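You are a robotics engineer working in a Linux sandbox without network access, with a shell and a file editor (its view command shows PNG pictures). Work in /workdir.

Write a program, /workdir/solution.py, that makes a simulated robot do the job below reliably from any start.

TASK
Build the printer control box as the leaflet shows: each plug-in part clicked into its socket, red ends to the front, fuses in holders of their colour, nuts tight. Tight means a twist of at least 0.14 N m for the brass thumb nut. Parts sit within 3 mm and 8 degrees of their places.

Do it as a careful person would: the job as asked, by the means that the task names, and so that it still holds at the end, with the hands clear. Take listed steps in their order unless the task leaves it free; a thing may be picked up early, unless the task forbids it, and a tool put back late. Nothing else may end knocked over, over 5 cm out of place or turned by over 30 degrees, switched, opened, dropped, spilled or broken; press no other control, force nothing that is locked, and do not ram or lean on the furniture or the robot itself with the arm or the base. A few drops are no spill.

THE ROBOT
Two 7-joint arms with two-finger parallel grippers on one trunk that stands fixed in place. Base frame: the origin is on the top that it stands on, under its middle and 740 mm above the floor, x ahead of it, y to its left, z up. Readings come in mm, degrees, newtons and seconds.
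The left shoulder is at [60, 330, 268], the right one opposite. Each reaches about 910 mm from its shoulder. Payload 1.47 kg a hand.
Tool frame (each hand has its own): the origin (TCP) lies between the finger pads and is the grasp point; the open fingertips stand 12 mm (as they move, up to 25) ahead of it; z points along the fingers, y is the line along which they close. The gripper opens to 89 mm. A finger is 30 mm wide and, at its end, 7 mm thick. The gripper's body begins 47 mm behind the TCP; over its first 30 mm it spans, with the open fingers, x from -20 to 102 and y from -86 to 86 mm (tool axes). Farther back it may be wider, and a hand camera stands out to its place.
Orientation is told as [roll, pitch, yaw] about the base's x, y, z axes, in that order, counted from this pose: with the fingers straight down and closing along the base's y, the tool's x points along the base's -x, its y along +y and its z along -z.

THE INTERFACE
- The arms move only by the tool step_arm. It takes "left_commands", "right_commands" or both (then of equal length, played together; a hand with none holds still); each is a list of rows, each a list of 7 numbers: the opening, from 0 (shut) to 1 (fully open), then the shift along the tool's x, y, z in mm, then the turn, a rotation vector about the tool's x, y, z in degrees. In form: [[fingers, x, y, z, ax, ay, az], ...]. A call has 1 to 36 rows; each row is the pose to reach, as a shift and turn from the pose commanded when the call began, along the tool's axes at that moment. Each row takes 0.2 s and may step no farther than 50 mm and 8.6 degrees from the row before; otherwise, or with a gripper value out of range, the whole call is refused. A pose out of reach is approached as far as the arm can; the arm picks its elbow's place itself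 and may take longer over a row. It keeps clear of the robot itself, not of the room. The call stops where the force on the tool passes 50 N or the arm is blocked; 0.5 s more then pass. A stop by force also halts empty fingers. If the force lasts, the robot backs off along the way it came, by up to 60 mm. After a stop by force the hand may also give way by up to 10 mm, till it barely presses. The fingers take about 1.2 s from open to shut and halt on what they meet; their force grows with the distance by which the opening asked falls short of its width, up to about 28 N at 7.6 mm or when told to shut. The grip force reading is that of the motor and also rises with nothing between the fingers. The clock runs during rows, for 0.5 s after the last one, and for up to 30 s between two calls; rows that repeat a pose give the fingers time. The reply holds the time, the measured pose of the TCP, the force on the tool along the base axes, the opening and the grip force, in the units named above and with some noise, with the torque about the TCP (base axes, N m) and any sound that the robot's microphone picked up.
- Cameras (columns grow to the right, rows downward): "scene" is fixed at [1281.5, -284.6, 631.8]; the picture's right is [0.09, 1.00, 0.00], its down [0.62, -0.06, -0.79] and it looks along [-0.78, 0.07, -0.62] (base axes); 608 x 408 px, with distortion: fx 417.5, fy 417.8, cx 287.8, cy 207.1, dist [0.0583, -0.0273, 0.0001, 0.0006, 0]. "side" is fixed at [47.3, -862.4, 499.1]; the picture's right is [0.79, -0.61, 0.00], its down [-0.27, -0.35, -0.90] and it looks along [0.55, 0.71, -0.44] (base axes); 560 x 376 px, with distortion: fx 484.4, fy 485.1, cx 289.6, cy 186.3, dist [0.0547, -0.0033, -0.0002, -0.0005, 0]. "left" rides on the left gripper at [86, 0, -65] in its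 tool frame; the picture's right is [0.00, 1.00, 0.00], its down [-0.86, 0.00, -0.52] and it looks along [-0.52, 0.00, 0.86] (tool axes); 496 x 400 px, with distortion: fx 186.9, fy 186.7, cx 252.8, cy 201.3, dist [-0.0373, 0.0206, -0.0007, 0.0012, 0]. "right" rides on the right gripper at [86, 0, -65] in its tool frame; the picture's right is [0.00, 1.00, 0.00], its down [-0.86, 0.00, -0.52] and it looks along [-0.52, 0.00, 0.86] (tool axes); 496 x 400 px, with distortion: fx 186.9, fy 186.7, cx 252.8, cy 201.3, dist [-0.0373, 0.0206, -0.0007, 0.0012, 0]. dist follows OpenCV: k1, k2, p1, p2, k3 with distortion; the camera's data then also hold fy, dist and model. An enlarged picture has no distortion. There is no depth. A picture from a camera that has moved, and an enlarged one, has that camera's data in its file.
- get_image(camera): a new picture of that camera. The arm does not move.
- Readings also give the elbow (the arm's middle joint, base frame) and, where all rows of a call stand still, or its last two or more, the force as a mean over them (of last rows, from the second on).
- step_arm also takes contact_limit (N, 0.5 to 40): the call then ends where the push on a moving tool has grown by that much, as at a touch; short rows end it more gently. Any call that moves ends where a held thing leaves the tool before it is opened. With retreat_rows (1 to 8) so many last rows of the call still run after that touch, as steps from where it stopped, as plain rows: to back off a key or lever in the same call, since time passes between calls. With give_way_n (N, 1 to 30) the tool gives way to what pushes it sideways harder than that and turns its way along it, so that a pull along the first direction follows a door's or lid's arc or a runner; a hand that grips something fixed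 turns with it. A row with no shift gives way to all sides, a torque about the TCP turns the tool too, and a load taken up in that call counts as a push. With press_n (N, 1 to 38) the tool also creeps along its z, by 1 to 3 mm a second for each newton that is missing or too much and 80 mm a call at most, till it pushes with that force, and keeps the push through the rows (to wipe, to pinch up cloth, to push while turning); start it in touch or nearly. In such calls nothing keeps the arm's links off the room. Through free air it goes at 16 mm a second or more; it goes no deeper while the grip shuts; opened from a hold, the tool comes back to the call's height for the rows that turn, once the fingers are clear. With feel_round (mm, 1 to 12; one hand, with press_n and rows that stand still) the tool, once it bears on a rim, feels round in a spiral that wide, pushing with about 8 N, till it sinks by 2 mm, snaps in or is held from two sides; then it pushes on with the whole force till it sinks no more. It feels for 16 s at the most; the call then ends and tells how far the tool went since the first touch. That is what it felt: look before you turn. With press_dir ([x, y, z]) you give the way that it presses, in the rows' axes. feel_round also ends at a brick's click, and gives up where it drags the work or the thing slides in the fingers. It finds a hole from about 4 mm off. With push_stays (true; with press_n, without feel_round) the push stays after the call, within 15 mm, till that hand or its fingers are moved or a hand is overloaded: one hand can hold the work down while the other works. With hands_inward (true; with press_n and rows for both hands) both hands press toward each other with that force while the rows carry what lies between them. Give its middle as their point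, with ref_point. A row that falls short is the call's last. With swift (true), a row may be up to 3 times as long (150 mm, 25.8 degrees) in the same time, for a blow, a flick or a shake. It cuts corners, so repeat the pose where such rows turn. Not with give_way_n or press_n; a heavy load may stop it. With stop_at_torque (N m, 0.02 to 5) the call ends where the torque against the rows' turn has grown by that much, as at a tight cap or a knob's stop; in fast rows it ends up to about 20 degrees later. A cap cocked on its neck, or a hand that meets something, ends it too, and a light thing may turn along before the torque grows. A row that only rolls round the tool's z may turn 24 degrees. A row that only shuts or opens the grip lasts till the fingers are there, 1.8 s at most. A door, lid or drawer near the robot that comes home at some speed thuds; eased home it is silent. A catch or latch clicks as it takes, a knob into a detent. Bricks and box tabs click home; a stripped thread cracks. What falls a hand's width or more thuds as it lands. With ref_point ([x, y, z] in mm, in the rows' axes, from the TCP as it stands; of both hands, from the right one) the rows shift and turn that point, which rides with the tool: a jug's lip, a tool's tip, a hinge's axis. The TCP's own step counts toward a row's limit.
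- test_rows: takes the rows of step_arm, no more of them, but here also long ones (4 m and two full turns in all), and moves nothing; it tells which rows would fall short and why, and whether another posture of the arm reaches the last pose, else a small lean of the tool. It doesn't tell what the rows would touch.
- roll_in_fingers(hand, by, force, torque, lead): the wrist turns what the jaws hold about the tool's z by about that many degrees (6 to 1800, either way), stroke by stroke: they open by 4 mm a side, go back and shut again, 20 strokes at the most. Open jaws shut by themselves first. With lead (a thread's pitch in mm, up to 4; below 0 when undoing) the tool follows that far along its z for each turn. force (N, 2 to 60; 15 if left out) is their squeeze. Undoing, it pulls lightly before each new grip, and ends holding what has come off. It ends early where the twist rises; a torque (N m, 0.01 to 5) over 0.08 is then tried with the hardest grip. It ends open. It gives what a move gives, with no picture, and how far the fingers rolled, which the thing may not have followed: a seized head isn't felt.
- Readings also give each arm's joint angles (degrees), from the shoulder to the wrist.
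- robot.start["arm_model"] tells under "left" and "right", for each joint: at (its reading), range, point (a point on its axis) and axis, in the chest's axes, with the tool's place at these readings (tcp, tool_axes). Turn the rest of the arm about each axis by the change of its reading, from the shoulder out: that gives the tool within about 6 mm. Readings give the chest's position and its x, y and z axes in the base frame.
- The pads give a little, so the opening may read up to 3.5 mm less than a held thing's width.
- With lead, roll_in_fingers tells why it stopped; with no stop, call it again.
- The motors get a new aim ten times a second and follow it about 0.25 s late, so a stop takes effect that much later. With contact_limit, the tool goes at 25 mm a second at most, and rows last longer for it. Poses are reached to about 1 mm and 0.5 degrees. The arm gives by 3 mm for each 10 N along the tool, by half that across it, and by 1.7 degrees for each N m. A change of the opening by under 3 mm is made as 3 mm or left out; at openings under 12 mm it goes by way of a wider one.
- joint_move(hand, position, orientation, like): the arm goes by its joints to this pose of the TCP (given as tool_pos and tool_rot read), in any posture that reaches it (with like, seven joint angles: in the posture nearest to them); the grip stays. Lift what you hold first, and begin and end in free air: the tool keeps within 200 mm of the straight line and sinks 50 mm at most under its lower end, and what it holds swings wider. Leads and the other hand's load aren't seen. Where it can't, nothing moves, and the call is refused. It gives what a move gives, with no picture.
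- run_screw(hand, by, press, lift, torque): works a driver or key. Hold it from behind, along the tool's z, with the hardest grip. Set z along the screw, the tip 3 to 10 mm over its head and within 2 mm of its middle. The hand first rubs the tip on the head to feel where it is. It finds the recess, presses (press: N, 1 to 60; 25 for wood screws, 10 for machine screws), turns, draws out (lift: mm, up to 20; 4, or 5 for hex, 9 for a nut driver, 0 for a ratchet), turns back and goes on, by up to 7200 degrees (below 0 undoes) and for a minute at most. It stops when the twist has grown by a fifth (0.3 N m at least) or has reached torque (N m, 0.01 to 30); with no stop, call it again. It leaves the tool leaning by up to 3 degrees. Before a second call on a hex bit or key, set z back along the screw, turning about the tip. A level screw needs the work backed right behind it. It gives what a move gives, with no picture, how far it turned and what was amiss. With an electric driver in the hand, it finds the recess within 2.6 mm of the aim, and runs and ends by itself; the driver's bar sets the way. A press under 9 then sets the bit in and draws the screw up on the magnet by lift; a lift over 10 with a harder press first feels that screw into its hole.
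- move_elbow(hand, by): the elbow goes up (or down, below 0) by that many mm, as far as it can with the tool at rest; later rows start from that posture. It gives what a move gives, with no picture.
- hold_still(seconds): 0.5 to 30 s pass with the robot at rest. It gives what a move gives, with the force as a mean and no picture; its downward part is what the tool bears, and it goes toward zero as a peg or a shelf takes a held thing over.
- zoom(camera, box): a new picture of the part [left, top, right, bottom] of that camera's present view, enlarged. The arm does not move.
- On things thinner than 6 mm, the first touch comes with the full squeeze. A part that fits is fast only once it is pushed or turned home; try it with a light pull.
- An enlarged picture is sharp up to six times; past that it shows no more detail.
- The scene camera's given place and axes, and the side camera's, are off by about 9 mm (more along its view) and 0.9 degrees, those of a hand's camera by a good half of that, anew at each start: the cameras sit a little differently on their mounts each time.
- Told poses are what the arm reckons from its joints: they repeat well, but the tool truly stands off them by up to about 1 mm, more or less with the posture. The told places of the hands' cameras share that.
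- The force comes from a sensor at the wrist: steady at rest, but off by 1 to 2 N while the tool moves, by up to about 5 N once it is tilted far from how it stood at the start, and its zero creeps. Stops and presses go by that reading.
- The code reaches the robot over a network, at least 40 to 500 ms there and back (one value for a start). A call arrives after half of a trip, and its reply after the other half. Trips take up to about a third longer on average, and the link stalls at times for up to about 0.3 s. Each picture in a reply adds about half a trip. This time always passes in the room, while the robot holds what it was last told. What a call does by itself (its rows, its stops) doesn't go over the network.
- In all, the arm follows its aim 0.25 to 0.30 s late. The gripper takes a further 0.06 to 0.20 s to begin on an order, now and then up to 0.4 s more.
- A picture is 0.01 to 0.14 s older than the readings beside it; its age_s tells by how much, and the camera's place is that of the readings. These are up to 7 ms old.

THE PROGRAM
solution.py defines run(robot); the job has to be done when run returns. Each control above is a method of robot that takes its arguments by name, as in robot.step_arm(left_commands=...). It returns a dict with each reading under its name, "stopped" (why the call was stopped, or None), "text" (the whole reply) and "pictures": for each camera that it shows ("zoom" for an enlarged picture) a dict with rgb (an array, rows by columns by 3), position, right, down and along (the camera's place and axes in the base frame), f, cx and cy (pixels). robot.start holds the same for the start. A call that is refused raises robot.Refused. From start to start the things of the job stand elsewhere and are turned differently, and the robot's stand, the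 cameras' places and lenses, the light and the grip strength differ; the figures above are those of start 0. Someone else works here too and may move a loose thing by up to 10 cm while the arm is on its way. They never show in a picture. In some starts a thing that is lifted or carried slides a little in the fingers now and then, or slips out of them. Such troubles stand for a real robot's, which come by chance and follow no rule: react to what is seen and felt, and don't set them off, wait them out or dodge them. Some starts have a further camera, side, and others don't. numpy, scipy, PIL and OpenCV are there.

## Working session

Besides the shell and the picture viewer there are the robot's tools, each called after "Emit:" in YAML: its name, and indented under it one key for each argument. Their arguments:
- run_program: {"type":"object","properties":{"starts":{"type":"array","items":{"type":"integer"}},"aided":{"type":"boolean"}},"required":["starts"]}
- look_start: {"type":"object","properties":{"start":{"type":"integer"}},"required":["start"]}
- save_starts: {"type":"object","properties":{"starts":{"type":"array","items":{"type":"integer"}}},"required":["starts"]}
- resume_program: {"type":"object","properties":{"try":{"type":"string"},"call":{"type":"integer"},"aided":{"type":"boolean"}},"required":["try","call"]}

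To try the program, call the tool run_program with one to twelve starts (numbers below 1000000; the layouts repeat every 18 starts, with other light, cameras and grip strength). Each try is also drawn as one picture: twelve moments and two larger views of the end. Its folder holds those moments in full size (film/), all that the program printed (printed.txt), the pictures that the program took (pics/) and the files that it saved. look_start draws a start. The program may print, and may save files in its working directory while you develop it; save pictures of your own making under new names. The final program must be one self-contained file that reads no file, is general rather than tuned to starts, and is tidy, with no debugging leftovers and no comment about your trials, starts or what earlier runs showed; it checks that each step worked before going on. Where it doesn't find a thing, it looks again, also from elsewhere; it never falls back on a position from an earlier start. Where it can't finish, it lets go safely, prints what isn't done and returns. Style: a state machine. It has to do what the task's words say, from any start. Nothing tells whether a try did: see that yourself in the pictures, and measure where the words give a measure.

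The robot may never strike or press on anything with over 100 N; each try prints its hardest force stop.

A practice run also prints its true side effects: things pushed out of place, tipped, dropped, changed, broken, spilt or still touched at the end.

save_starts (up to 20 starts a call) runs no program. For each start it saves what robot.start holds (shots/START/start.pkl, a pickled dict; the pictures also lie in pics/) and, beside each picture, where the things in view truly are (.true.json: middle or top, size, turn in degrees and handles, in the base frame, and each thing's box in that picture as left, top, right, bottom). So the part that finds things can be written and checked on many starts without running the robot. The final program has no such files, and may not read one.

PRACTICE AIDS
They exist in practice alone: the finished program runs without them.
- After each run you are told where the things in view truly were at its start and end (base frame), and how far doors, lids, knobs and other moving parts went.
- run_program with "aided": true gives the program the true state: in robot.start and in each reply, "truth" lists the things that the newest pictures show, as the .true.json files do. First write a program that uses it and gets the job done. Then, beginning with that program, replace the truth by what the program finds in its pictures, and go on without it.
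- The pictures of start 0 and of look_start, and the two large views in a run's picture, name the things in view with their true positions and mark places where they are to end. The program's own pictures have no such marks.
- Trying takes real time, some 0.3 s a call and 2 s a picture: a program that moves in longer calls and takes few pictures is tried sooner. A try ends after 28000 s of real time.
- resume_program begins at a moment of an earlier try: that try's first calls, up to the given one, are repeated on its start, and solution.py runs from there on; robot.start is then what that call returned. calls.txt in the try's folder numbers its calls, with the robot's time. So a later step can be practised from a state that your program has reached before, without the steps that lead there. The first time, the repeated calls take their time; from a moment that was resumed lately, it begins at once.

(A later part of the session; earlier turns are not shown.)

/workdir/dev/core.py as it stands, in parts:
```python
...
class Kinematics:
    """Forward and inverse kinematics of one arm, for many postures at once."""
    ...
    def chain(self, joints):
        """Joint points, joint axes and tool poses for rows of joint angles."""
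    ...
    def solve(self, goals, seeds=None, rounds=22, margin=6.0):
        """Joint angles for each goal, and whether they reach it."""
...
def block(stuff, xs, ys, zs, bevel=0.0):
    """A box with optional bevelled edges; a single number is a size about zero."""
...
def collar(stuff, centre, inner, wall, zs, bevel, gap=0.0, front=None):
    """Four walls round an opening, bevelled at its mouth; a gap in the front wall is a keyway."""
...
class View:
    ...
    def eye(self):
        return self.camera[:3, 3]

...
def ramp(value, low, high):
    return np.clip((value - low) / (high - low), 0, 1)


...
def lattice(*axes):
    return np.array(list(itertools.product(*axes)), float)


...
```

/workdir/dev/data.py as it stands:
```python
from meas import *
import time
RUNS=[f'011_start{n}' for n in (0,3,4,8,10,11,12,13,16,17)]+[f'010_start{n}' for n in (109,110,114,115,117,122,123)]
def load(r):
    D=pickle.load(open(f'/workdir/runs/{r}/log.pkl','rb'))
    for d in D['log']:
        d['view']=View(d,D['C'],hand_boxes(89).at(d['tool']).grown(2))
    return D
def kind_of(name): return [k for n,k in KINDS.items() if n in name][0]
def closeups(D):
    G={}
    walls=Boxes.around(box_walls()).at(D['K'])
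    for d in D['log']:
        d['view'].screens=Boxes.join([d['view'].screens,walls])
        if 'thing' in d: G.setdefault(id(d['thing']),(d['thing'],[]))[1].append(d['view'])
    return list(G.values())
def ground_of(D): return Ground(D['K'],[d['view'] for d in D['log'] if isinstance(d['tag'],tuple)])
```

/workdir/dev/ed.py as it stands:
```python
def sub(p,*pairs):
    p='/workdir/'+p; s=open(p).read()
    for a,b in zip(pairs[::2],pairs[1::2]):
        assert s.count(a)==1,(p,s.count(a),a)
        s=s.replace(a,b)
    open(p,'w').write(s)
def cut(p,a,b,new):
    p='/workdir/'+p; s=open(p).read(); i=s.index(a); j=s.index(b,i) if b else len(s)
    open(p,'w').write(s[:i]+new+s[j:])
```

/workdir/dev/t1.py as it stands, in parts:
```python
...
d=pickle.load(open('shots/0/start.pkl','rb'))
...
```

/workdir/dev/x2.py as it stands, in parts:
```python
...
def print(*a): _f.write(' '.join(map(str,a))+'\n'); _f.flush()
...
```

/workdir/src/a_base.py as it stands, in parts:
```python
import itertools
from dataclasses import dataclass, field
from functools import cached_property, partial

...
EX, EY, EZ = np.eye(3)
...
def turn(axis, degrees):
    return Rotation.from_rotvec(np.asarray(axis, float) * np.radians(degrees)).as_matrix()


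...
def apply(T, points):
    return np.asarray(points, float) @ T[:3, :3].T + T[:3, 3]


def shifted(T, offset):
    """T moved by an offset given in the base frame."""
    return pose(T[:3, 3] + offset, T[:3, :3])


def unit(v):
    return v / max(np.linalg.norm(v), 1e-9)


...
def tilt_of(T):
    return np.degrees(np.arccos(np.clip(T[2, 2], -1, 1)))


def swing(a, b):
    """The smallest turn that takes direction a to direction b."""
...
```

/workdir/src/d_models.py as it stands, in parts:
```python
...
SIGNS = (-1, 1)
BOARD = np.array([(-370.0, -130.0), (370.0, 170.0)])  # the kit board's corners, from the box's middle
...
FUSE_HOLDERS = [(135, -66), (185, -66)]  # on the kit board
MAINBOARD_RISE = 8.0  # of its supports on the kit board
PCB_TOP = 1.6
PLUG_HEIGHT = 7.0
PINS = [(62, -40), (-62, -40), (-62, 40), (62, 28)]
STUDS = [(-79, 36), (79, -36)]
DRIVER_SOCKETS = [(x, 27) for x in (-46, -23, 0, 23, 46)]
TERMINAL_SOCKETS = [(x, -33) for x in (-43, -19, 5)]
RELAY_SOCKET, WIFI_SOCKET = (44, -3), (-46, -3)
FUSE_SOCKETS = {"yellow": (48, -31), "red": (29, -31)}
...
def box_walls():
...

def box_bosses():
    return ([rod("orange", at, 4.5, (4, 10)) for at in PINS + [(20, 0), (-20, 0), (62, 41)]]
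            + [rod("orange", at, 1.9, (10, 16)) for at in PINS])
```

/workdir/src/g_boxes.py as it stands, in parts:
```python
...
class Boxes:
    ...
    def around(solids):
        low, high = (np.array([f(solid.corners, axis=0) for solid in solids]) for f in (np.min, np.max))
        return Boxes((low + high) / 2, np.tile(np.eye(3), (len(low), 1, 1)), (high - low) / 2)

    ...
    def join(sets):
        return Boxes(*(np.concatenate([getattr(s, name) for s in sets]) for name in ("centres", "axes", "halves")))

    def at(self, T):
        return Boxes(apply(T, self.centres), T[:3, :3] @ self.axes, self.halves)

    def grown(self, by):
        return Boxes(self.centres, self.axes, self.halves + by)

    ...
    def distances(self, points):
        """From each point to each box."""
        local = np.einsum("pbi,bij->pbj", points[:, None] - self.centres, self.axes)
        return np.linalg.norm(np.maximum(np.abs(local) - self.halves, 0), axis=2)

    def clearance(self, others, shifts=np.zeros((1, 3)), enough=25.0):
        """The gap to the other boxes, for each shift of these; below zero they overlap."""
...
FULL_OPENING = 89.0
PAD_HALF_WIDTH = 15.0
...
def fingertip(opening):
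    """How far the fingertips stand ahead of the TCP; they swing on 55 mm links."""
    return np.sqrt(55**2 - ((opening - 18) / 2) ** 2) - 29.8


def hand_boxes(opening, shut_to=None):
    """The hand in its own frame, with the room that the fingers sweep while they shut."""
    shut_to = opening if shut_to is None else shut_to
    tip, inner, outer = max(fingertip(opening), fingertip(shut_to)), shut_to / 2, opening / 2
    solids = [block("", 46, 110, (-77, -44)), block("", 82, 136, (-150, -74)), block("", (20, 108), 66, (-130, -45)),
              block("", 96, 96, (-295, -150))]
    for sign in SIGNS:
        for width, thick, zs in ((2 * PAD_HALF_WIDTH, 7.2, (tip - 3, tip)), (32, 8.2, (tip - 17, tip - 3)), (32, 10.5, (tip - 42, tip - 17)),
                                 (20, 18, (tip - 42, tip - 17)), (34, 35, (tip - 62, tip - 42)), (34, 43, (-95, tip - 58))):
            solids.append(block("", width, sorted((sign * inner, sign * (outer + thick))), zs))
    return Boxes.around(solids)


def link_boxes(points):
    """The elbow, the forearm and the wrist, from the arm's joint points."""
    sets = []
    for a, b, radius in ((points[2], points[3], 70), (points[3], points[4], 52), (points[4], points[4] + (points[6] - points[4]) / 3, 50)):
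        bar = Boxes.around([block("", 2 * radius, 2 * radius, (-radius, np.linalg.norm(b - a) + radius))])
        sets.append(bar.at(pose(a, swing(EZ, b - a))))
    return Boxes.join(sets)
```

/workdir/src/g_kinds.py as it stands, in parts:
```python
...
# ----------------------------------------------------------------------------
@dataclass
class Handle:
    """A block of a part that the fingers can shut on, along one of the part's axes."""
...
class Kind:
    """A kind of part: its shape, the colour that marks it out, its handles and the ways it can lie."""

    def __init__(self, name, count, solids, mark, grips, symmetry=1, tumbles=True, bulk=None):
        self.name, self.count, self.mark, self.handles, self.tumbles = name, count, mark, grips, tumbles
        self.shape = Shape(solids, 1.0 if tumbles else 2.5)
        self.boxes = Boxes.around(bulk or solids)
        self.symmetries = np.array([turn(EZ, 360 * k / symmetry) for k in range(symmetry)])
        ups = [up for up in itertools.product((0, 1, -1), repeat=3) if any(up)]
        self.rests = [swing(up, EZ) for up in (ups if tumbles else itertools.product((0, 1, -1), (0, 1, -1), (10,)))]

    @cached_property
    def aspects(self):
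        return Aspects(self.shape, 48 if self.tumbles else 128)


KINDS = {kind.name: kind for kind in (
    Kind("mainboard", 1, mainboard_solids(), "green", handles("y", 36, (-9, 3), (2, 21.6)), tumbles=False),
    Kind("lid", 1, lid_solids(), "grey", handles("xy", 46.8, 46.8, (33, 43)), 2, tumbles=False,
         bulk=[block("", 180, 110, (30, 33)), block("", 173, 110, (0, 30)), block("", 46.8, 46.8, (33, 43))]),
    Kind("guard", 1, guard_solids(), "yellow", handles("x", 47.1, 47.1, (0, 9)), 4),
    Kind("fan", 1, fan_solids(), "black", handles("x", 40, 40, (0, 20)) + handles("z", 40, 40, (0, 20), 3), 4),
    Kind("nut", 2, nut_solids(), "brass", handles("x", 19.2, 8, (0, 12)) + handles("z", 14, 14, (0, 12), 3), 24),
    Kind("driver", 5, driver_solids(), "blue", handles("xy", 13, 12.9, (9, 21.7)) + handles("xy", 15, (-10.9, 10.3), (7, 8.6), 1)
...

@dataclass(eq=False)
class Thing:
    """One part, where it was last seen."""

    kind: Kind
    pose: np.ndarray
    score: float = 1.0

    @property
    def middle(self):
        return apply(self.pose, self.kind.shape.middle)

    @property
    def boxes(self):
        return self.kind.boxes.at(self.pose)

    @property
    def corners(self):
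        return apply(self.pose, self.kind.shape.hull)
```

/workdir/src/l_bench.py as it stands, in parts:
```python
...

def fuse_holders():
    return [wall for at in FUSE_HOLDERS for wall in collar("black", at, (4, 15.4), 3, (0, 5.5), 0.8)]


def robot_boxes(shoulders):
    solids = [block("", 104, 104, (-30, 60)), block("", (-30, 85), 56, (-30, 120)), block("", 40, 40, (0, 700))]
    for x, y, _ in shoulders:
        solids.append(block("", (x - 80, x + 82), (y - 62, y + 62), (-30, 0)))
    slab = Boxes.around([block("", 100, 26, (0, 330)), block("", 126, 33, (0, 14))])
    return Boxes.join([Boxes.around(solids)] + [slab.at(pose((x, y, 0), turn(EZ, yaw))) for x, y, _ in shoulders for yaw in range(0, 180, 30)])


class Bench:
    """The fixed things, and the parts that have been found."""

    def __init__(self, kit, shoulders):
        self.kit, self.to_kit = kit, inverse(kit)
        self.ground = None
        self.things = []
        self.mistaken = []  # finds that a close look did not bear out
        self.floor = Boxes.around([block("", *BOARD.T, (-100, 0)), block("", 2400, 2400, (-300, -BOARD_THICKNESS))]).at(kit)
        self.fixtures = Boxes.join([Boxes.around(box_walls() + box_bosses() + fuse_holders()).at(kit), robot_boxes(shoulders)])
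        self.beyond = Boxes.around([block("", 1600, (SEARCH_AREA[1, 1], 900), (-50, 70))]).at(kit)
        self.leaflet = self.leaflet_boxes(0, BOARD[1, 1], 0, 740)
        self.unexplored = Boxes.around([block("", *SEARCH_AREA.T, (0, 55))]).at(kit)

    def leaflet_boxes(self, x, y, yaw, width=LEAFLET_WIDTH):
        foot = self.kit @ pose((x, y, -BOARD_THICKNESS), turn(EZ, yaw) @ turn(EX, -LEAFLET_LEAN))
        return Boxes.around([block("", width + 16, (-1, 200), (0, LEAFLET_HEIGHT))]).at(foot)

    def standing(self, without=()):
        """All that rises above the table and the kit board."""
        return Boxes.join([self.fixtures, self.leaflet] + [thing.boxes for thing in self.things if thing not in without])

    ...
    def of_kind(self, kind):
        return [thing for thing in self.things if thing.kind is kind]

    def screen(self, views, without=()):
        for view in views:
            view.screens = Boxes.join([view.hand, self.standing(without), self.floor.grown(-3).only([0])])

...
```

View /tmp/a.png

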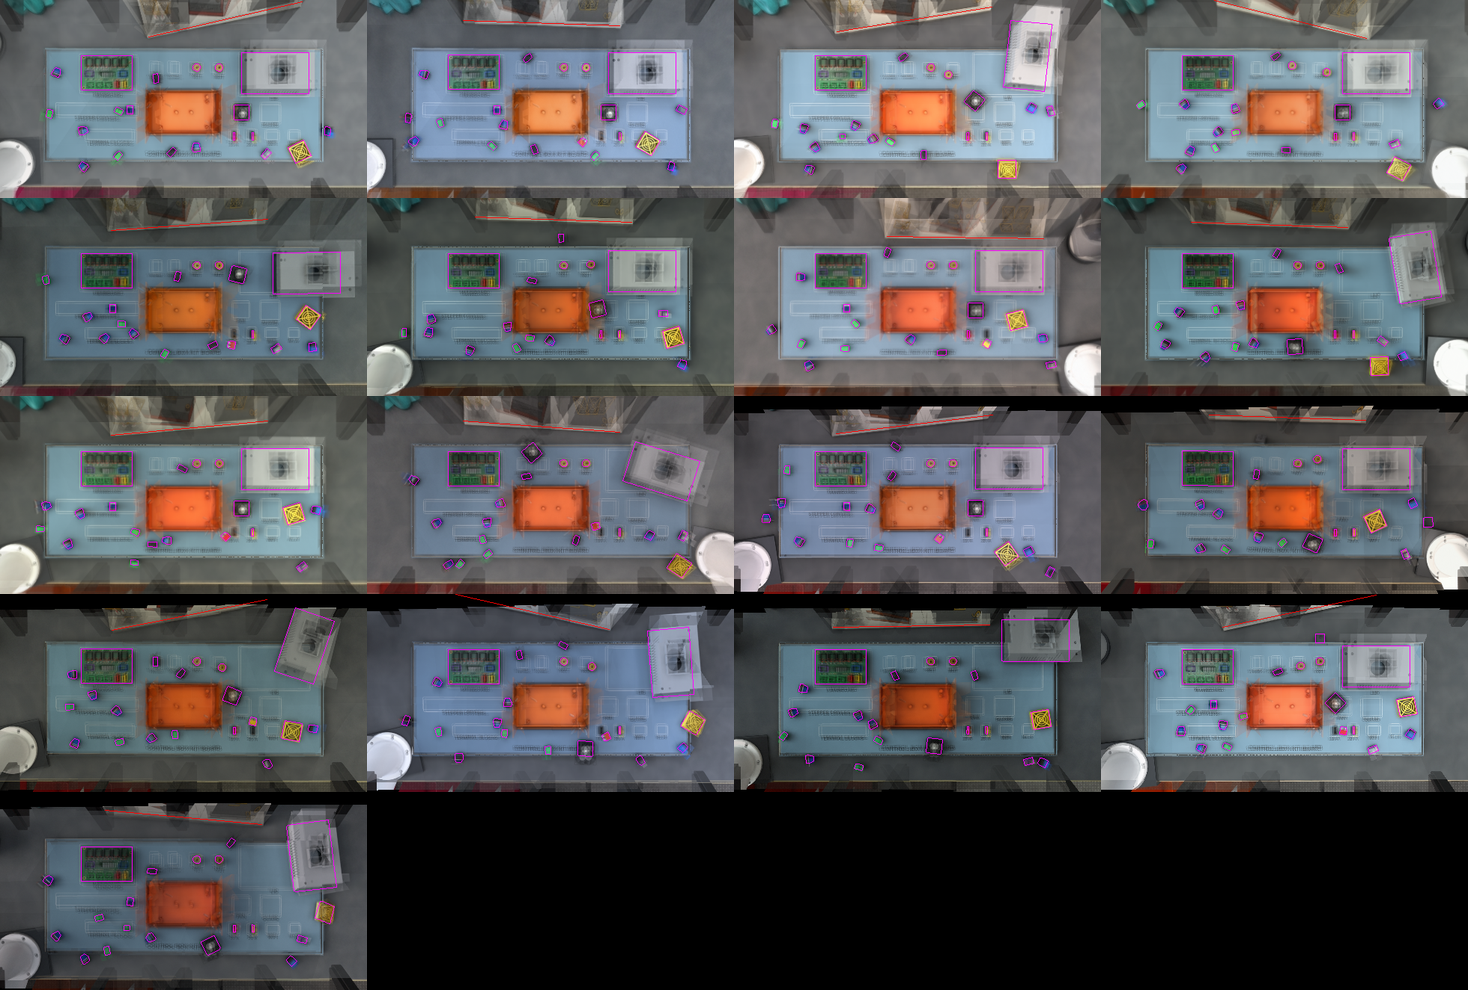

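```bash
cd /workdir
PYTHONPATH=dev python3 - <<'E'
from ed import *
cut('src/g_boxes.py','def hand_boxes','def link_boxes','''def hand_boxes(opening, shut_to=None, spare=0.0):
    """The hand in its own frame, with the room that the fingers sweep while they shut, and room to spare behind them."""
    shut_to = opening if shut_to is None else shut_to
    tip, inner, outer = max(fingertip(opening), fingertip(shut_to)), shut_to / 2, opening / 2
    solids = [block("", 46, 110, (-77, -44)), block("", 82, 136, (-150, -74)), block("", (20, 108), 66, (-130, -45)),
              block("", 96, 96, (-295, -150))]
    for sign in SIGNS:
        for width, thick, zs in ((2 * PAD_HALF_WIDTH, 7.2, (tip - 3, tip)), (32, 8.2, (tip - 17, tip - 3)), (32, 10.5, (tip - 42, tip - 17)),
                                 (20, 18, (tip - 42, tip - 17)), (34, 35, (tip - 62, tip - 42)), (34, 43, (-95, tip - 58))):
            solids.append(block("", width, sorted((sign * inner, sign * (outer + thick))), zs))
    boxes = Boxes.around(solids)
    return boxes.grown(spare * ramp(tip - boxes.centres[:, 2:], 35, 85))


''')
sub('src/g_kinds.py','tumbles=True, bulk=None):','tumbles=True, bulk=None, reversible=False):',
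'''        ups = [up''','''        self.spins = self.symmetries[:max(symmetry // 2, 1)]
        if reversible:
            self.symmetries = np.vstack([self.symmetries, self.symmetries @ turn(EX, 180)])
        ups = [up''','(0, 12), 3), 24),','(0, 12), 3), 24, reversible=True),',
'''    @cached_property
    def aspects''','''    def turned(self, T, axes):
        """The pose T, turned about the part's middle by a turn given in the part's frame."""
        return T @ pose(self.shape.middle - axes @ self.shape.middle, axes)

    @cached_property
    def aspects''','@dataclass\nclass Handle','@dataclass(eq=False)\nclass Handle')
E
cat > src/n_plan.py <<'E'
# ----------------------------------------------------------------------------
# Planning: a grasp that suits both where a part lies and where it is to go
# ----------------------------------------------------------------------------
GAPS = ((5.0, 0.0), (3.2, 0.6), (2.2, 1.5))  # between pad and part while the hand is open, with their costs
RELEASE_GAP = 2.5
LEAST_OPENING = 12.5
HOVER = 32.0


def opening_for(width, gap):
    return min(max(width + 2 * gap, LEAST_OPENING), FULL_OPENING)


def way_out(tool):
    """Upward, in the plane of the pads."""
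    return unit(EZ - tool[2, 1] * tool[:3, 1])


def lean_of(tools):
    return np.degrees(np.arccos(np.clip(-tools[..., 2, 2], -1, 1)))


@dataclass(eq=False)
class Grasps:
    """All the ways to lay the pads on one handle with the tool turned one way; in the part's frame."""

    kind: Kind
    handle: Handle
    axes: np.ndarray

    @cached_property
    def tool(self):
        return pose((self.handle.low + self.handle.high) / 2 - fingertip(self.handle.width) * self.axes[:, 2], self.axes)

    @cached_property
    def choices(self):
        """The shifts of the tool at which the pads hold enough of the handle and meet nothing else of the part; and their costs."""
        size, width = self.handle.high - self.handle.low, self.handle.width
        steps = [(np.arange(12) - 5.5) / 12 * side if k != self.handle.axis else (0,) for k, side in enumerate(size)]
        face, whole = lattice(*steps) @ self.axes, np.prod(size) / width
        offsets = lattice(np.arange(-20, 21, 2.0), (0,), np.arange(-9, 12, 0.7))
        covered = (np.abs(face[:, 0] - offsets[:, :1]) < PAD_HALF_WIDTH - 1) & (face[:, 2] < offsets[:, 2:] - 0.8)
        areas = covered.mean(1) * whole
        off_centre = np.abs(covered @ face[:, 0]) / np.maximum(covered.sum(1), 1)
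        fingers = hand_boxes(width + 12, width + 0.9).grown((1.2, 0, 1.4)).at(self.tool)
        shifts = offsets @ self.axes.T
        good = (areas > 11) & (fingers.clearance(self.kind.boxes, shifts, 1.0) > 0)
        return shifts[good], (60 / np.maximum(areas, 1) + 0.1 * off_centre + 0.03 * np.abs(offsets[:, 0]))[good]


@cache
def grasps_of(kind):
    found = []
    for handle, angle, sign in itertools.product(kind.handles, range(0, 360, 5), SIGNS):
        across = sign * np.eye(3)[handle.axis]
        along = turn(across, angle) @ np.eye(3)[handle.axis - 1]
        found.append(Grasps(kind, handle, np.column_stack([np.cross(across, along), across, along])))
    return found


@dataclass
class Move:
    """One carry of a part, from its pose to a target pose."""

    start: np.ndarray
    target: np.ndarray
    grasp: np.ndarray  # the tool in the part's frame
    width: float
    opening: float
    cost: float
    place: object = None  # the place that the part is fitted into; none where it is only set down


class Planner:
    def __init__(self, kinematics, bench, thing):
        self.kinematics, self.bench, self.kind = kinematics, bench, thing.kind
        self.standing = Boxes.join([bench.standing([thing]), bench.beyond])

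    def crowding(self, hand, tool, shifts):
        """The cost of having the hand at each shift from a pose; without end where it does not fit."""
        hand = hand.at(tool)
        costs = np.full(len(shifts), np.inf)
        above = hand.clearance(self.bench.floor, shifts, 3.0)
        fits = above > 0.6
        if fits.any():
            room = hand.clearance(self.standing, shifts[fits], 7.0)
            costs[fits] = np.where(room > 1.0, 4 / np.maximum(room, 1) - 4 / 7 + 0.8 / above[fits], np.inf)
        return costs

    def arm_is_clear(self, joints):
        return link_boxes(self.kinematics.chain(joints)[0][0]).clearance(Boxes.join([self.standing, self.bench.floor]), enough=1.0)[0] > -15

    def take_costs(self, grasps, start, slack):
        """For each choice of the grasps: the cost of taking the part where it lies, and the opening to do it with."""
        shifts, costs = grasps.choices
        tool, width = start @ grasps.tool, grasps.handle.width
        openings = np.array([opening_for(width, gap + slack) for gap, _ in GAPS])
        each = np.array([extra + self.crowding(hand_boxes(opening, width, 6), tool, shifts @ start[:3, :3].T)
                         for opening, (_, extra) in zip(openings, GAPS)])
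        fingers = hand_boxes(openings[0]).at(grasps.tool)
        for rise in (5, 12, 20):
            each[:, fingers.clearance(self.kind.boxes, shifts + rise * way_out(tool) @ start[:3, :3], 1.0) < 0.6] = np.inf
        return costs + each.min(0), openings[each.argmin(0)]

    def search(self, start, targets, costs, most_lean, skews=(0,), follows=lambda k: True, wanted=5):
        """The cheapest move from the start pose to one of the targets."""
        targets = np.array(targets)
        ups, group = np.unique(targets[:, 2, :3].round(2), axis=0, return_inverse=True)
        options = []
        for spin, skew in itertools.product(self.kind.spins, skews):
            T = self.kind.turned(start, start[:3, :3].T @ turn(EZ, skew) @ start[:3, :3] @ spin)
            for grasps in grasps_of(self.kind):
                first, *later = np.degrees(np.arccos(np.clip(-np.vstack([T[2, :3], ups]) @ grasps.axes[:, 2], -1, 1)))
                options += [(grasps.handle.cost + (first / 33) ** 2 + 3.5 * (lean / most_lean) ** 2 + abs(skew) / 5, grasps, T, up, skew)
                            for up, lean in enumerate(later) if first < 78 and lean <= most_lean + 1]
        options.sort(key=lambda option: option[0])
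        if not options:
            return None
        postures, reached = self.kinematics.solve([T @ grasps.tool for _, grasps, T, _, _ in options], margin=9.0)
        moves = []
        for (base, grasps, T, up, skew), posture in zip(itertools.compress(options, reached), postures[reached]):
            if len(moves) >= wanted or any(move.cost < base + 1 for move in moves):
                break
            mine = np.nonzero(group.ravel() == up)[0]
            shifts, width = grasps.choices[0], grasps.handle.width
            hand = hand_boxes(opening_for(width, RELEASE_GAP), width, 6)
            sample_target = targets[mine[0]]
            if not len(shifts) or hand.at(sample_target @ grasps.tool).clearance(self.bench.floor, shifts @ sample_target[:3, :3].T, 1.0).max() < 0.6:
                continue
            taking, openings = self.take_costs(grasps, T, self.kind.shape.radius * abs(np.radians(skew)) * 0.7)
            if taking.min() == np.inf or not self.arm_is_clear(posture):
                continue
            shifts, openings, taking = (values[taking < np.inf] for values in (shifts, openings, taking))
            ends, within = self.kinematics.solve(targets[mine] @ grasps.tool, margin=12.0)
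            extra = np.array(costs)[mine] + 0.002 * np.abs(ends - posture).max(1) + 0.02 * np.maximum(np.abs(ends[:, 6]) - 120, 0)
            for k in [k for k in np.argsort(extra) if within[k]][:40]:
                target = targets[mine[k]]
                total = taking + self.crowding(hand, target @ grasps.tool, shifts @ target[:3, :3].T)
                grasp = shifted(grasps.tool, shifts[total.argmin()])
                if total.min() < np.inf and self.arm_is_clear(ends[k]) and self.can_reach(T @ grasp, posture) and follows(mine[k]):
                    moves.append(Move(T, target, grasp, width, openings[total.argmin()], base + extra[k] + total.min()))
                    break
        return min(moves, key=lambda move: move.cost, default=None)

    def can_reach(self, tool, posture):
        outward = 6 * unit(tool[:3, 3] - self.kinematics.shoulder)
        return self.kinematics.solve([shifted(tool, outward + rise * way_out(tool)) for rise in (0, HOVER)], posture)[1].all()

    def into(self, place, start, wanted=5):
        """A move straight into a place."""
        targets = [self.kind.turned(place.pose, axes) for axes in self.kind.symmetries]
        move = self.search(start, targets, np.zeros(len(targets)), place.most_lean, wanted=wanted)
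        return move and replace(move, place=place)

    @cached_property
    def spots(self):
        """Free spots on the kit board to set the part down on, with their costs."""
        radius = self.kind.shape.radius
        inset = 0.6 * radius + 12
        points = apply(self.bench.kit, lattice(*(np.arange(low + inset, high - inset, 10.0) for low, high in BOARD.T), (0,)))
        room = self.standing.distances(points + 3 * EZ).min(1) - radius
        reach = np.linalg.norm((points - self.kinematics.shoulder)[:, :2], axis=1)
        costs = np.where(room > 10, 40 / np.clip(room, 10, 50) + (np.maximum(np.abs(reach - 470) - 110, 0) / 70) ** 2, np.inf)
        spots = []
        while costs.min() < 9 and len(spots) < 16:
            spots.append((points[costs.argmin()], costs.min()))
            costs = np.where(np.linalg.norm(points - spots[-1][0], axis=1) < 45, np.inf, costs)
        return spots

    def aside(self, start, ups, then, skews=(0,)):
        """A move to a free spot, with one of these sides up, from which the next step can be made."""
        targets, costs = [], []
        for up, (spot, cost), yaw in itertools.product(ups, self.spots, range(0, 360, 20)):
            axes = turn(EZ, yaw) @ swing(up, EZ)
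            heights = self.kind.shape.hull @ axes[2]
            targets.append(pose(spot - axes @ self.kind.shape.middle * (1, 1, 0) - heights.min() * EZ, axes))
            costs.append(cost + 0.1 * np.ptp(heights) + 0.5 * axes[:, 2] @ unit((spot - self.kinematics.shoulder) * (1, 1, 0)))
        tried = {}

        def follows(k):
            if k not in tried and len(tried) < 25:
                tried[k] = then(targets[k])
            return tried.get(k)

        return self.search(start, targets, costs - np.min(costs), 76, skews, follows) if targets else None

    def stood_up(self, place, start, sure=False):
        """A move that leaves the part upright and within reach."""
        if "fuse" in self.kind.name:
            moves = [self.into(holder, start) for holder in self.bench.free_holders()]
            return min(filter(None, moves), key=lambda move: move.cost, default=None)
        return self.aside(start, np.unique(self.kind.symmetries[:, 2].round(), axis=0), lambda T: sure or self.into(place, T, 1))

    def plan(self, place, start):
        """The next move that brings the part nearer to its place."""
        def can_go_on(T):
            return self.into(place, T, 1) or self.stood_up(place, T, True)

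        sides = [EX, -EX, EY, -EY] if self.kind.tumbles else []
        present = max(sides + [EZ, -EZ], key=lambda up: up @ start[2, :3])
        return (self.into(place, start) or self.stood_up(place, start) or self.aside(start, sides, can_go_on)
                or self.aside(start, [present], lambda T: present[2] < 0 or can_go_on(T), (0, -12, 12, -24, 24)))


E
PYTHONPATH=dev python3 - <<'E'
from ed import *
sub('src/a_base.py','import cached_property,','import cache, cached_property,','dataclass, field','dataclass, replace')
sub('src/l_bench.py','class Bench:','''@dataclass(eq=False)
class Place:
    """Where a part belongs: a pose on its host, how deep it sinks in and how hard it is pushed home."""

    name: str
    kind: Kind
    host: object  # the box, or the place of the part that carries this one
    offset: tuple
    depth: float
    push: float
    most_lean: float = 10.0
    part: Thing = None

    @property
    def carrier(self):
        return self.host.part if isinstance(self.host, Place) else self.host

    @property
    def pose(self):
        return self.carrier.pose @ pose(self.offset)


def leaflet_places(box):
    """All places, in the leaflet's order."""
    def each(name, host, spots, z, depth, push, most_lean=10.0):
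        return [Place(name + f" {k + 1}" * (len(spots) > 1), KINDS[name], host, (*spot, z), depth, push, most_lean) for k, spot in enumerate(spots)]

    (board,), (lid,) = each("mainboard", box, [(0, 0)], 10, 6, 8, 25), each("lid", box, [(0, 0)], 16, 30, 8, 45)
    return [board, *each("driver", board, DRIVER_SOCKETS, PCB_TOP, 6, 36), *each("relay", board, [RELAY_SOCKET], PCB_TOP, 6, 36),
            *each("wifi", board, [WIFI_SOCKET], PCB_TOP, 6, 36), *each("terminal", board, TERMINAL_SOCKETS, PCB_TOP, 6, 36),
            *(place for colour, spot in FUSE_SOCKETS.items() for place in each(f"{colour} fuse", board, [spot], PCB_TOP, 6.5, 36)),
            *each("grommet", box, [(-88.5, -12), (88.5, 12)], 24, 22, 30), lid, *each("nut", box, STUDS, 49, 12, 4, 0),
            *each("fan", lid, [(0, 0)], 33, 10, 30), *each("guard", lid, [(0, 0)], 45.6, 7.4, 30)]


class Bench:''','''        self.things = []
''','''        self.things = []
        self.box = Thing(BOX, kit)
        self.places = leaflet_places(self.box)
''','''    def screen(self''','''    def free_holders(self):
        holders = [Place("spare holder", None, Thing(HOLDERS, self.kit), (*at, 0), 5.5, 4, 35) for at in FUSE_HOLDERS]
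        return [place for place in holders if all(np.linalg.norm(thing.middle - apply(place.pose, 10 * EZ)) > 9 for thing in self.things)]

    def screen(self''','box_walls() + box_bosses() + fuse_holders()).at(kit)','box_walls() + box_bosses() + fuse_holders() + [MAINBOARD_STAND]).at(kit)')
cut('src/l_bench.py','def fuse_holders','def robot_boxes','')
sub('src/d_models.py','def box_bosses','''def fuse_holders():
    return [wall for at in FUSE_HOLDERS for wall in collar("black", at, (4, 15.4), 3, (0, 5.5), 0.8)]


def box_bosses''','PCB_TOP = 1.6\n','MAINBOARD_STAND = block("", (-273, -137), (59, 151), (0, MAINBOARD_RISE - 1))\nPCB_TOP = 1.6\n')
sub('src/g_kinds.py','''

@dataclass(eq=False)
class Thing''','''BOX = Kind("box", 1, box_walls(), "orange", [], tumbles=False)
HOLDERS = Kind("fuse holders", 1, fuse_holders(), "black", [])


@dataclass(eq=False)
class Thing''')
E
cat > dev/p1.py <<'E'
from data import *
import glob
from multiprocessing import Pool
def bench_of(n):
    D=pickle.load(open(f'/workdir/dev/benches/{n}.pkl','rb'))
    B=Bench(D['K'],[Kinematics(D['start'],s).shoulder for s in ('left','right')]); B.leaflet=B.leaflet_boxes(*D['leaflet'])
    B.things=[Thing(KINDS[k],T) for k,T in D['things']]
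    return B,Kinematics(D['start'],D['side'])
def job(n):
    B,kin=bench_of(n); s=f'L{n}:'; t0=time.process_time(); nm=0
    for pl in B.places:
        loose=[t for t in B.of_kind(pl.kind) if not any(p.part is t for p in B.places)]; th=loose[0]; d=[]; odd=False
        for step in range(5):
            t1=time.process_time(); m=Planner(kin,B,th).plan(pl,th.pose); dt=time.process_time()-t1
            if m is None: d.append(f'NONE{dt:.0f}s K{apply(B.to_kit,th.middle).round()} r{np.linalg.norm((th.middle-kin.shoulder)[:2]):.0f} t{tilt_of(th.pose):.0f}'); odd=True; break
            d.append(f'w{m.width:.0f}:{lean_of(m.start@m.grasp):.0f}/{lean_of(m.target@m.grasp):.0f}c{m.cost:.0f}'+(f'({dt:.0f}s)' if dt>5 else '')); th.pose=m.target; nm+=1
            odd|=m.cost>9 or dt>5 or step>1
            if m.place is pl: break
        th.pose=pl.pose; pl.part=th
        if odd or len(sys.argv)==2: s+=f' {pl.kind.name}['+' '.join(d)+']'
    return s+f' moves {nm} cpu {time.process_time()-t0:.0f}'
if __name__=='__main__':
    with Pool(2) as p:
        for s in p.imap(job,sys.argv[1:] or [n for n in range(18) if n!=5]): print(s)
E
OMP_NUM_THREADS=1 python3 dev/p1.py 0
```

```text
L0: mainboard[w12:0/0c1] driver[w22:22/20c7 w13:15/75c11 w13:0/0c1] driver[w13:20/75c8 w13:0/0c2] driver[w13:0/0c1] driver[w13:19/75c7 w13:0/0c2] driver[w13:2/5c3 w13:15/75c7 w13:0/0c2] relay[w22:46/45c7 w15:15/75c5 w19:0/0c1] wifi[w16:1/0c2] terminal[w15:19/20c2 w15:25/65c7 w12:0/0c1] terminal[w15:16/75c11 w12:0/0c2] terminal[w15:69/20c7 w12:0/0c1] yellow fuse[w6:12/10c13] red fuse[w6:2/0c3] grommet[w12:0/0c1] grommet[w12:1/0c1] lid[w47:10/10c2] nut[w19:1/0cnan] nut[w19:2/0cnan] fan[w40:1/0c1] guard[w47:20/20c3 w47:0/0c1] moves 33 cpu 11/workdir/dev/core.py:1653: RuntimeWarning: invalid value encountered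 in scalar divide
  options += [(grasps.handle.cost + (first / 33) ** 2 + 3.5 * (lean / most_lean) ** 2 + abs(skew) / 5, grasps, T, up, skew)
```

```bash
cd /workdir && PYTHONPATH=dev python3 - <<'E'
from ed import *
sub('src/l_bench.py','49, 12, 4, 0)','49, 12, 4, 1)')
sub('src/n_plan.py','3.5 * (lean / most_lean) ** 2','2 * lean / most_lean + 3 * (lean / most_lean) ** 4')
E
OMP_NUM_THREADS=1 python3 dev/p1.py
```

```text
L0: driver[w22:22/20c7 w13:15/75c12 w13:0/0c1] driver[w13:2/5c3 w13:15/75c8 w13:0/0c2] relay[w22:46/45c7 w15:15/75c7 w19:0/0c1] terminal[w15:19/20c3 w15:25/65c7 w12:0/0c1] terminal[w15:16/75c13 w12:0/0c2] yellow fuse[w6:12/10c14] moves 33 cpu 12
L1: driver[w13:31/35c6 w13:15/75c8 w13:0/0c1] driver[w21:5/0c6 w13:55/35c7 w13:0/0c2] driver[w22:35/35c6 w13:50/40c7 w13:0/0c1] driver[w13:25/30c4 w13:15/75c8 w13:0/0c1] wifi[w25:29/30c8 w16:30/60c13 w13:15/75c8 w16:0/0c2] terminal[w15:3/0c1 w15:15/75c7 w12:0/0c1] yellow fuse[w6:11/10c14] red fuse[w19:1/0c5 w19:70/20c12 w6:0/0c3] moves 38 cpu 21
L2: driver[w13:4/0c2 w13:50/40c7 w13:0/0c1] driver[w13:0/5c2 w13:50/40c7 w13:0/0c1] driver[NONE1s K[-377.    8.    3.] r828 t65] relay[w22:30/30c7 w19:15/75c7 w19:0/0c1] terminal[w21:21/20c5 w15:20/70c9 w12:0/0c2] yellow fuse[w6:9/10c14] grommet[NONE2s K[384. -38.  -3.] r109 t66] moves 31 cpu 14
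L3: driver[w13:1/5c7 w13:15/75c8 w13:0/0c1] driver[w13:4/0c2 w13:55/35c6 w13:0/0c2] driver[w13:34/60c11 w13:0/0c2] driver[w22:30/25c10 w13:20/70c7 w13:0/0c2] relay[w22:31/30c8 w15:55/35c6 w19:0/0c1] wifi[w13:50/50c11 w16:0/0c2] yellow fuse[w6:11/10c14] red fuse[NONE14s K[ 85. -80.   4.] r592 t91] moves 33 cpu 27
L4: driver[w13:21/25c4 w13:60/30c7 w13:0/0c1] driver[w13:16/20c6 w13:60/30c7 w13:0/0c2] driver[w13:59/35c12 w13:0/0c1] terminal[w21:30/25c7 w15:20/70c7 w12:0/0c1] yellow fuse[w6:11/10c14] moves 32 cpu 10
L6: driver[w22:21/20c4 w13:55/35c6 w13:0/0c1] driver[w13:18/75c14 w13:0/0c1] driver[w13:1/5c2 w13:15/75c8 w13:0/0c1] relay[w19:24/20c3 w19:20/70c6 w19:0/0c1] wifi[w16:5/5c3 w16:55/35c9 w16:0/0c2] terminal[w15:19/20c3 w15:20/70c7 w12:0/0c2] terminal[w15:17/75c14 w12:0/0c2] yellow fuse[w19:1/0c4 w19:75/15c12 w6:10/10c14] moves 39 cpu 15
L7: driver[w13:53/40c9 w13:0/0c1] driver[w13:60/35c13 w13:0/0c1] driver[w22:5/0c3 w13:15/75c9 w13:0/0c1] driver[w21:38/10c7 w13:15/75c9 w13:0/0c1] driver[NONE1s K[-386.  -40.   -3.] r106 t105] terminal[w15:2/5c2 w15:15/75c8 w15:0/0c2] terminal[w21:26/25c5 w15:15/75c8 w12:10/10c7] yellow fuse[w6:10/10c14] red fuse[w19:14/15c9 w19:60/30c14 w6:0/0c3] moves 35 cpu 17
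L8: driver[w13:16/20c6 w13:55/35c7 w13:0/0c2] driver[w22:4/0c3 w13:55/35c6 w13:0/0c2] driver[w13:19/75c10 w13:0/0c1] relay[w19:22/25c3 w19:15/75c7 w19:0/0c1] terminal[w15:54/50c17 w15:55/35c6 w12:0/0c2] yellow fuse[w6:11/10c14] moves 35 cpu 12
L9: driver[w13:1/5c7 w13:20/70c8 w13:0/0c1] driver[w13:19/75c10 w13:0/0c2] driver[w22:33/35c6 w13:60/30c6 w13:0/0c2] relay[w19:30/25c5 w19:30/60c5 w19:0/0c1] terminal[w15:29/30c5 w15:30/60c7 w12:0/0c1] yellow fuse[w6:10/10c14] lid[w47:45/45c10] moves 35 cpu 14
L10: driver[w13:19/75c10 w13:0/0c1] driver[w13:16/20c3 w13:20/70c8 w13:0/0c2] driver[w13:4/0c2 w13:15/75c9 w13:0/0c2] relay[w22:40/40c6 w19:35/55c6 w19:0/0c1] terminal[w15:18/75c10 w12:0/0c2] yellow fuse[w6:11/10c14] red fuse[w19:4/5c13 w19:75/15c12 w6:0/0c3] lid[NONE0s K[329. 100.  20.] r874 t1] guard[w47:50/50c10 w47:0/0c2] moves 34 cpu 15
L11: driver[w21:29/25c7 w13:60/30c6 w13:0/0c1] driver[w13:35/60c11 w13:0/0c2] driver[w13:69/25c13 w13:0/0c2] driver[w13:16/20c3 w13:60/30c7 w13:0/0c2] relay[w19:30/30c6 w19:25/65c6 w19:0/0c1] terminal[w15:17/75c14 w12:0/0c1] terminal[w12:35/35c8 w12:30/60c9 w12:5/5c4] yellow fuse[w6:10/10c14] grommet[w12:1/0c2 w12:25/65c6 w12:0/0c1] moves 36 cpu 16
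L12: driver[w21:11/15c8 w13:15/75c9 w13:0/0c1] driver[w22:4/0c5 w13:15/75c9 w13:0/0c2] driver[w22:42/45c13 w13:55/35c6 w13:0/0c1] wifi[w13:37/50c10 w13:30/60c7 w16:0/0c2] terminal[w21:14/15c4 w15:20/70c7 w12:0/0c2] yellow fuse[NONE21s K[185. -90.   3.] r274 t90] moves 33 cpu 35
L13: driver[w13:16/20c4 w13:20/70c8 w13:0/0c1] driver[w22:21/20c4 w13:60/30c7 w13:0/0c2] driver[w13:19/75c9 w13:0/0c1] driver[w22:6/5c3 w13:15/75c8 w13:0/0c1] relay[w19:37/35c4 w19:20/70c7 w19:0/0c1] terminal[w21:26/25c5 w15:20/70c7 w12:0/0c1] terminal[w15:19/75c12 w12:0/0c2] terminal[w15:2/0c1 w15:15/75c13 w12:0/0c2] yellow fuse[w6:10/10c14] moves 36 cpu 17
L14: driver[w13:12/15c3 w13:25/65c10 w13:0/0c1] driver[w13:24/70c10 w13:0/0c2] terminal[w15:2/0c1 w15:25/65c7 w12:0/0c1] yellow fuse[w6:10/10c14] red fuse[NONE1s K[157. -67.   3.] r593 t92] grommet[w24:9/5c2 w24:20/70c8 w12:0/0c1] moves 32 cpu 11
L15: driver[w22:40/40c8 w13:55/35c9 w13:0/0c1] driver[w13:10/5c3 w13:25/65c10 w13:0/0c2] driver[w21:44/50c13 w13:20/70c8 w13:0/0c2] relay[w19:13/10c2 w19:20/70c12 w19:0/0c1] terminal[w15:7/10c2 w15:60/30c8 w12:0/0c1] yellow fuse[w6:10/10c14] guard[w47:41/10c3 w47:25/65c7 w47:0/0c1] moves 35 cpu 15
L16: driver[w22:4/0c5 w13:25/65c10 w13:0/0c2] driver[w13:19/75c9 w13:0/0c1] relay[w19:30/25c4 w19:15/75c7 w19:0/0c1] terminal[w15:1/0c2 w15:15/75c15 w12:0/0c1] terminal[NONE0s K[-382.  -56.   -5.] r121 t91] terminal[w12:6/0c5 w12:20/70c13 w12:0/0c2] yellow fuse[w6:10/10c14] red fuse[w19:2/0c10 w19:70/20c12 w6:0/0c3] moves 34 cpu 14
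L17: driver[w13:19/75c9 w13:0/0c2] driver[w15:16/0c5 w13:15/75c13 w13:0/0c1] driver[w21:36/40c9 w13:15/75c9 w13:0/0c2] terminal[w15:2/0c3 w15:20/70c12 w12:0/0c2] terminal[w15:4/0c1 w15:15/75c7 w12:0/0c2] yellow fuse[w6:10/10c14] red fuse[w19:54/55c16 w19:75/15c14 w6:0/0c3] moves 37 cpu 14
```

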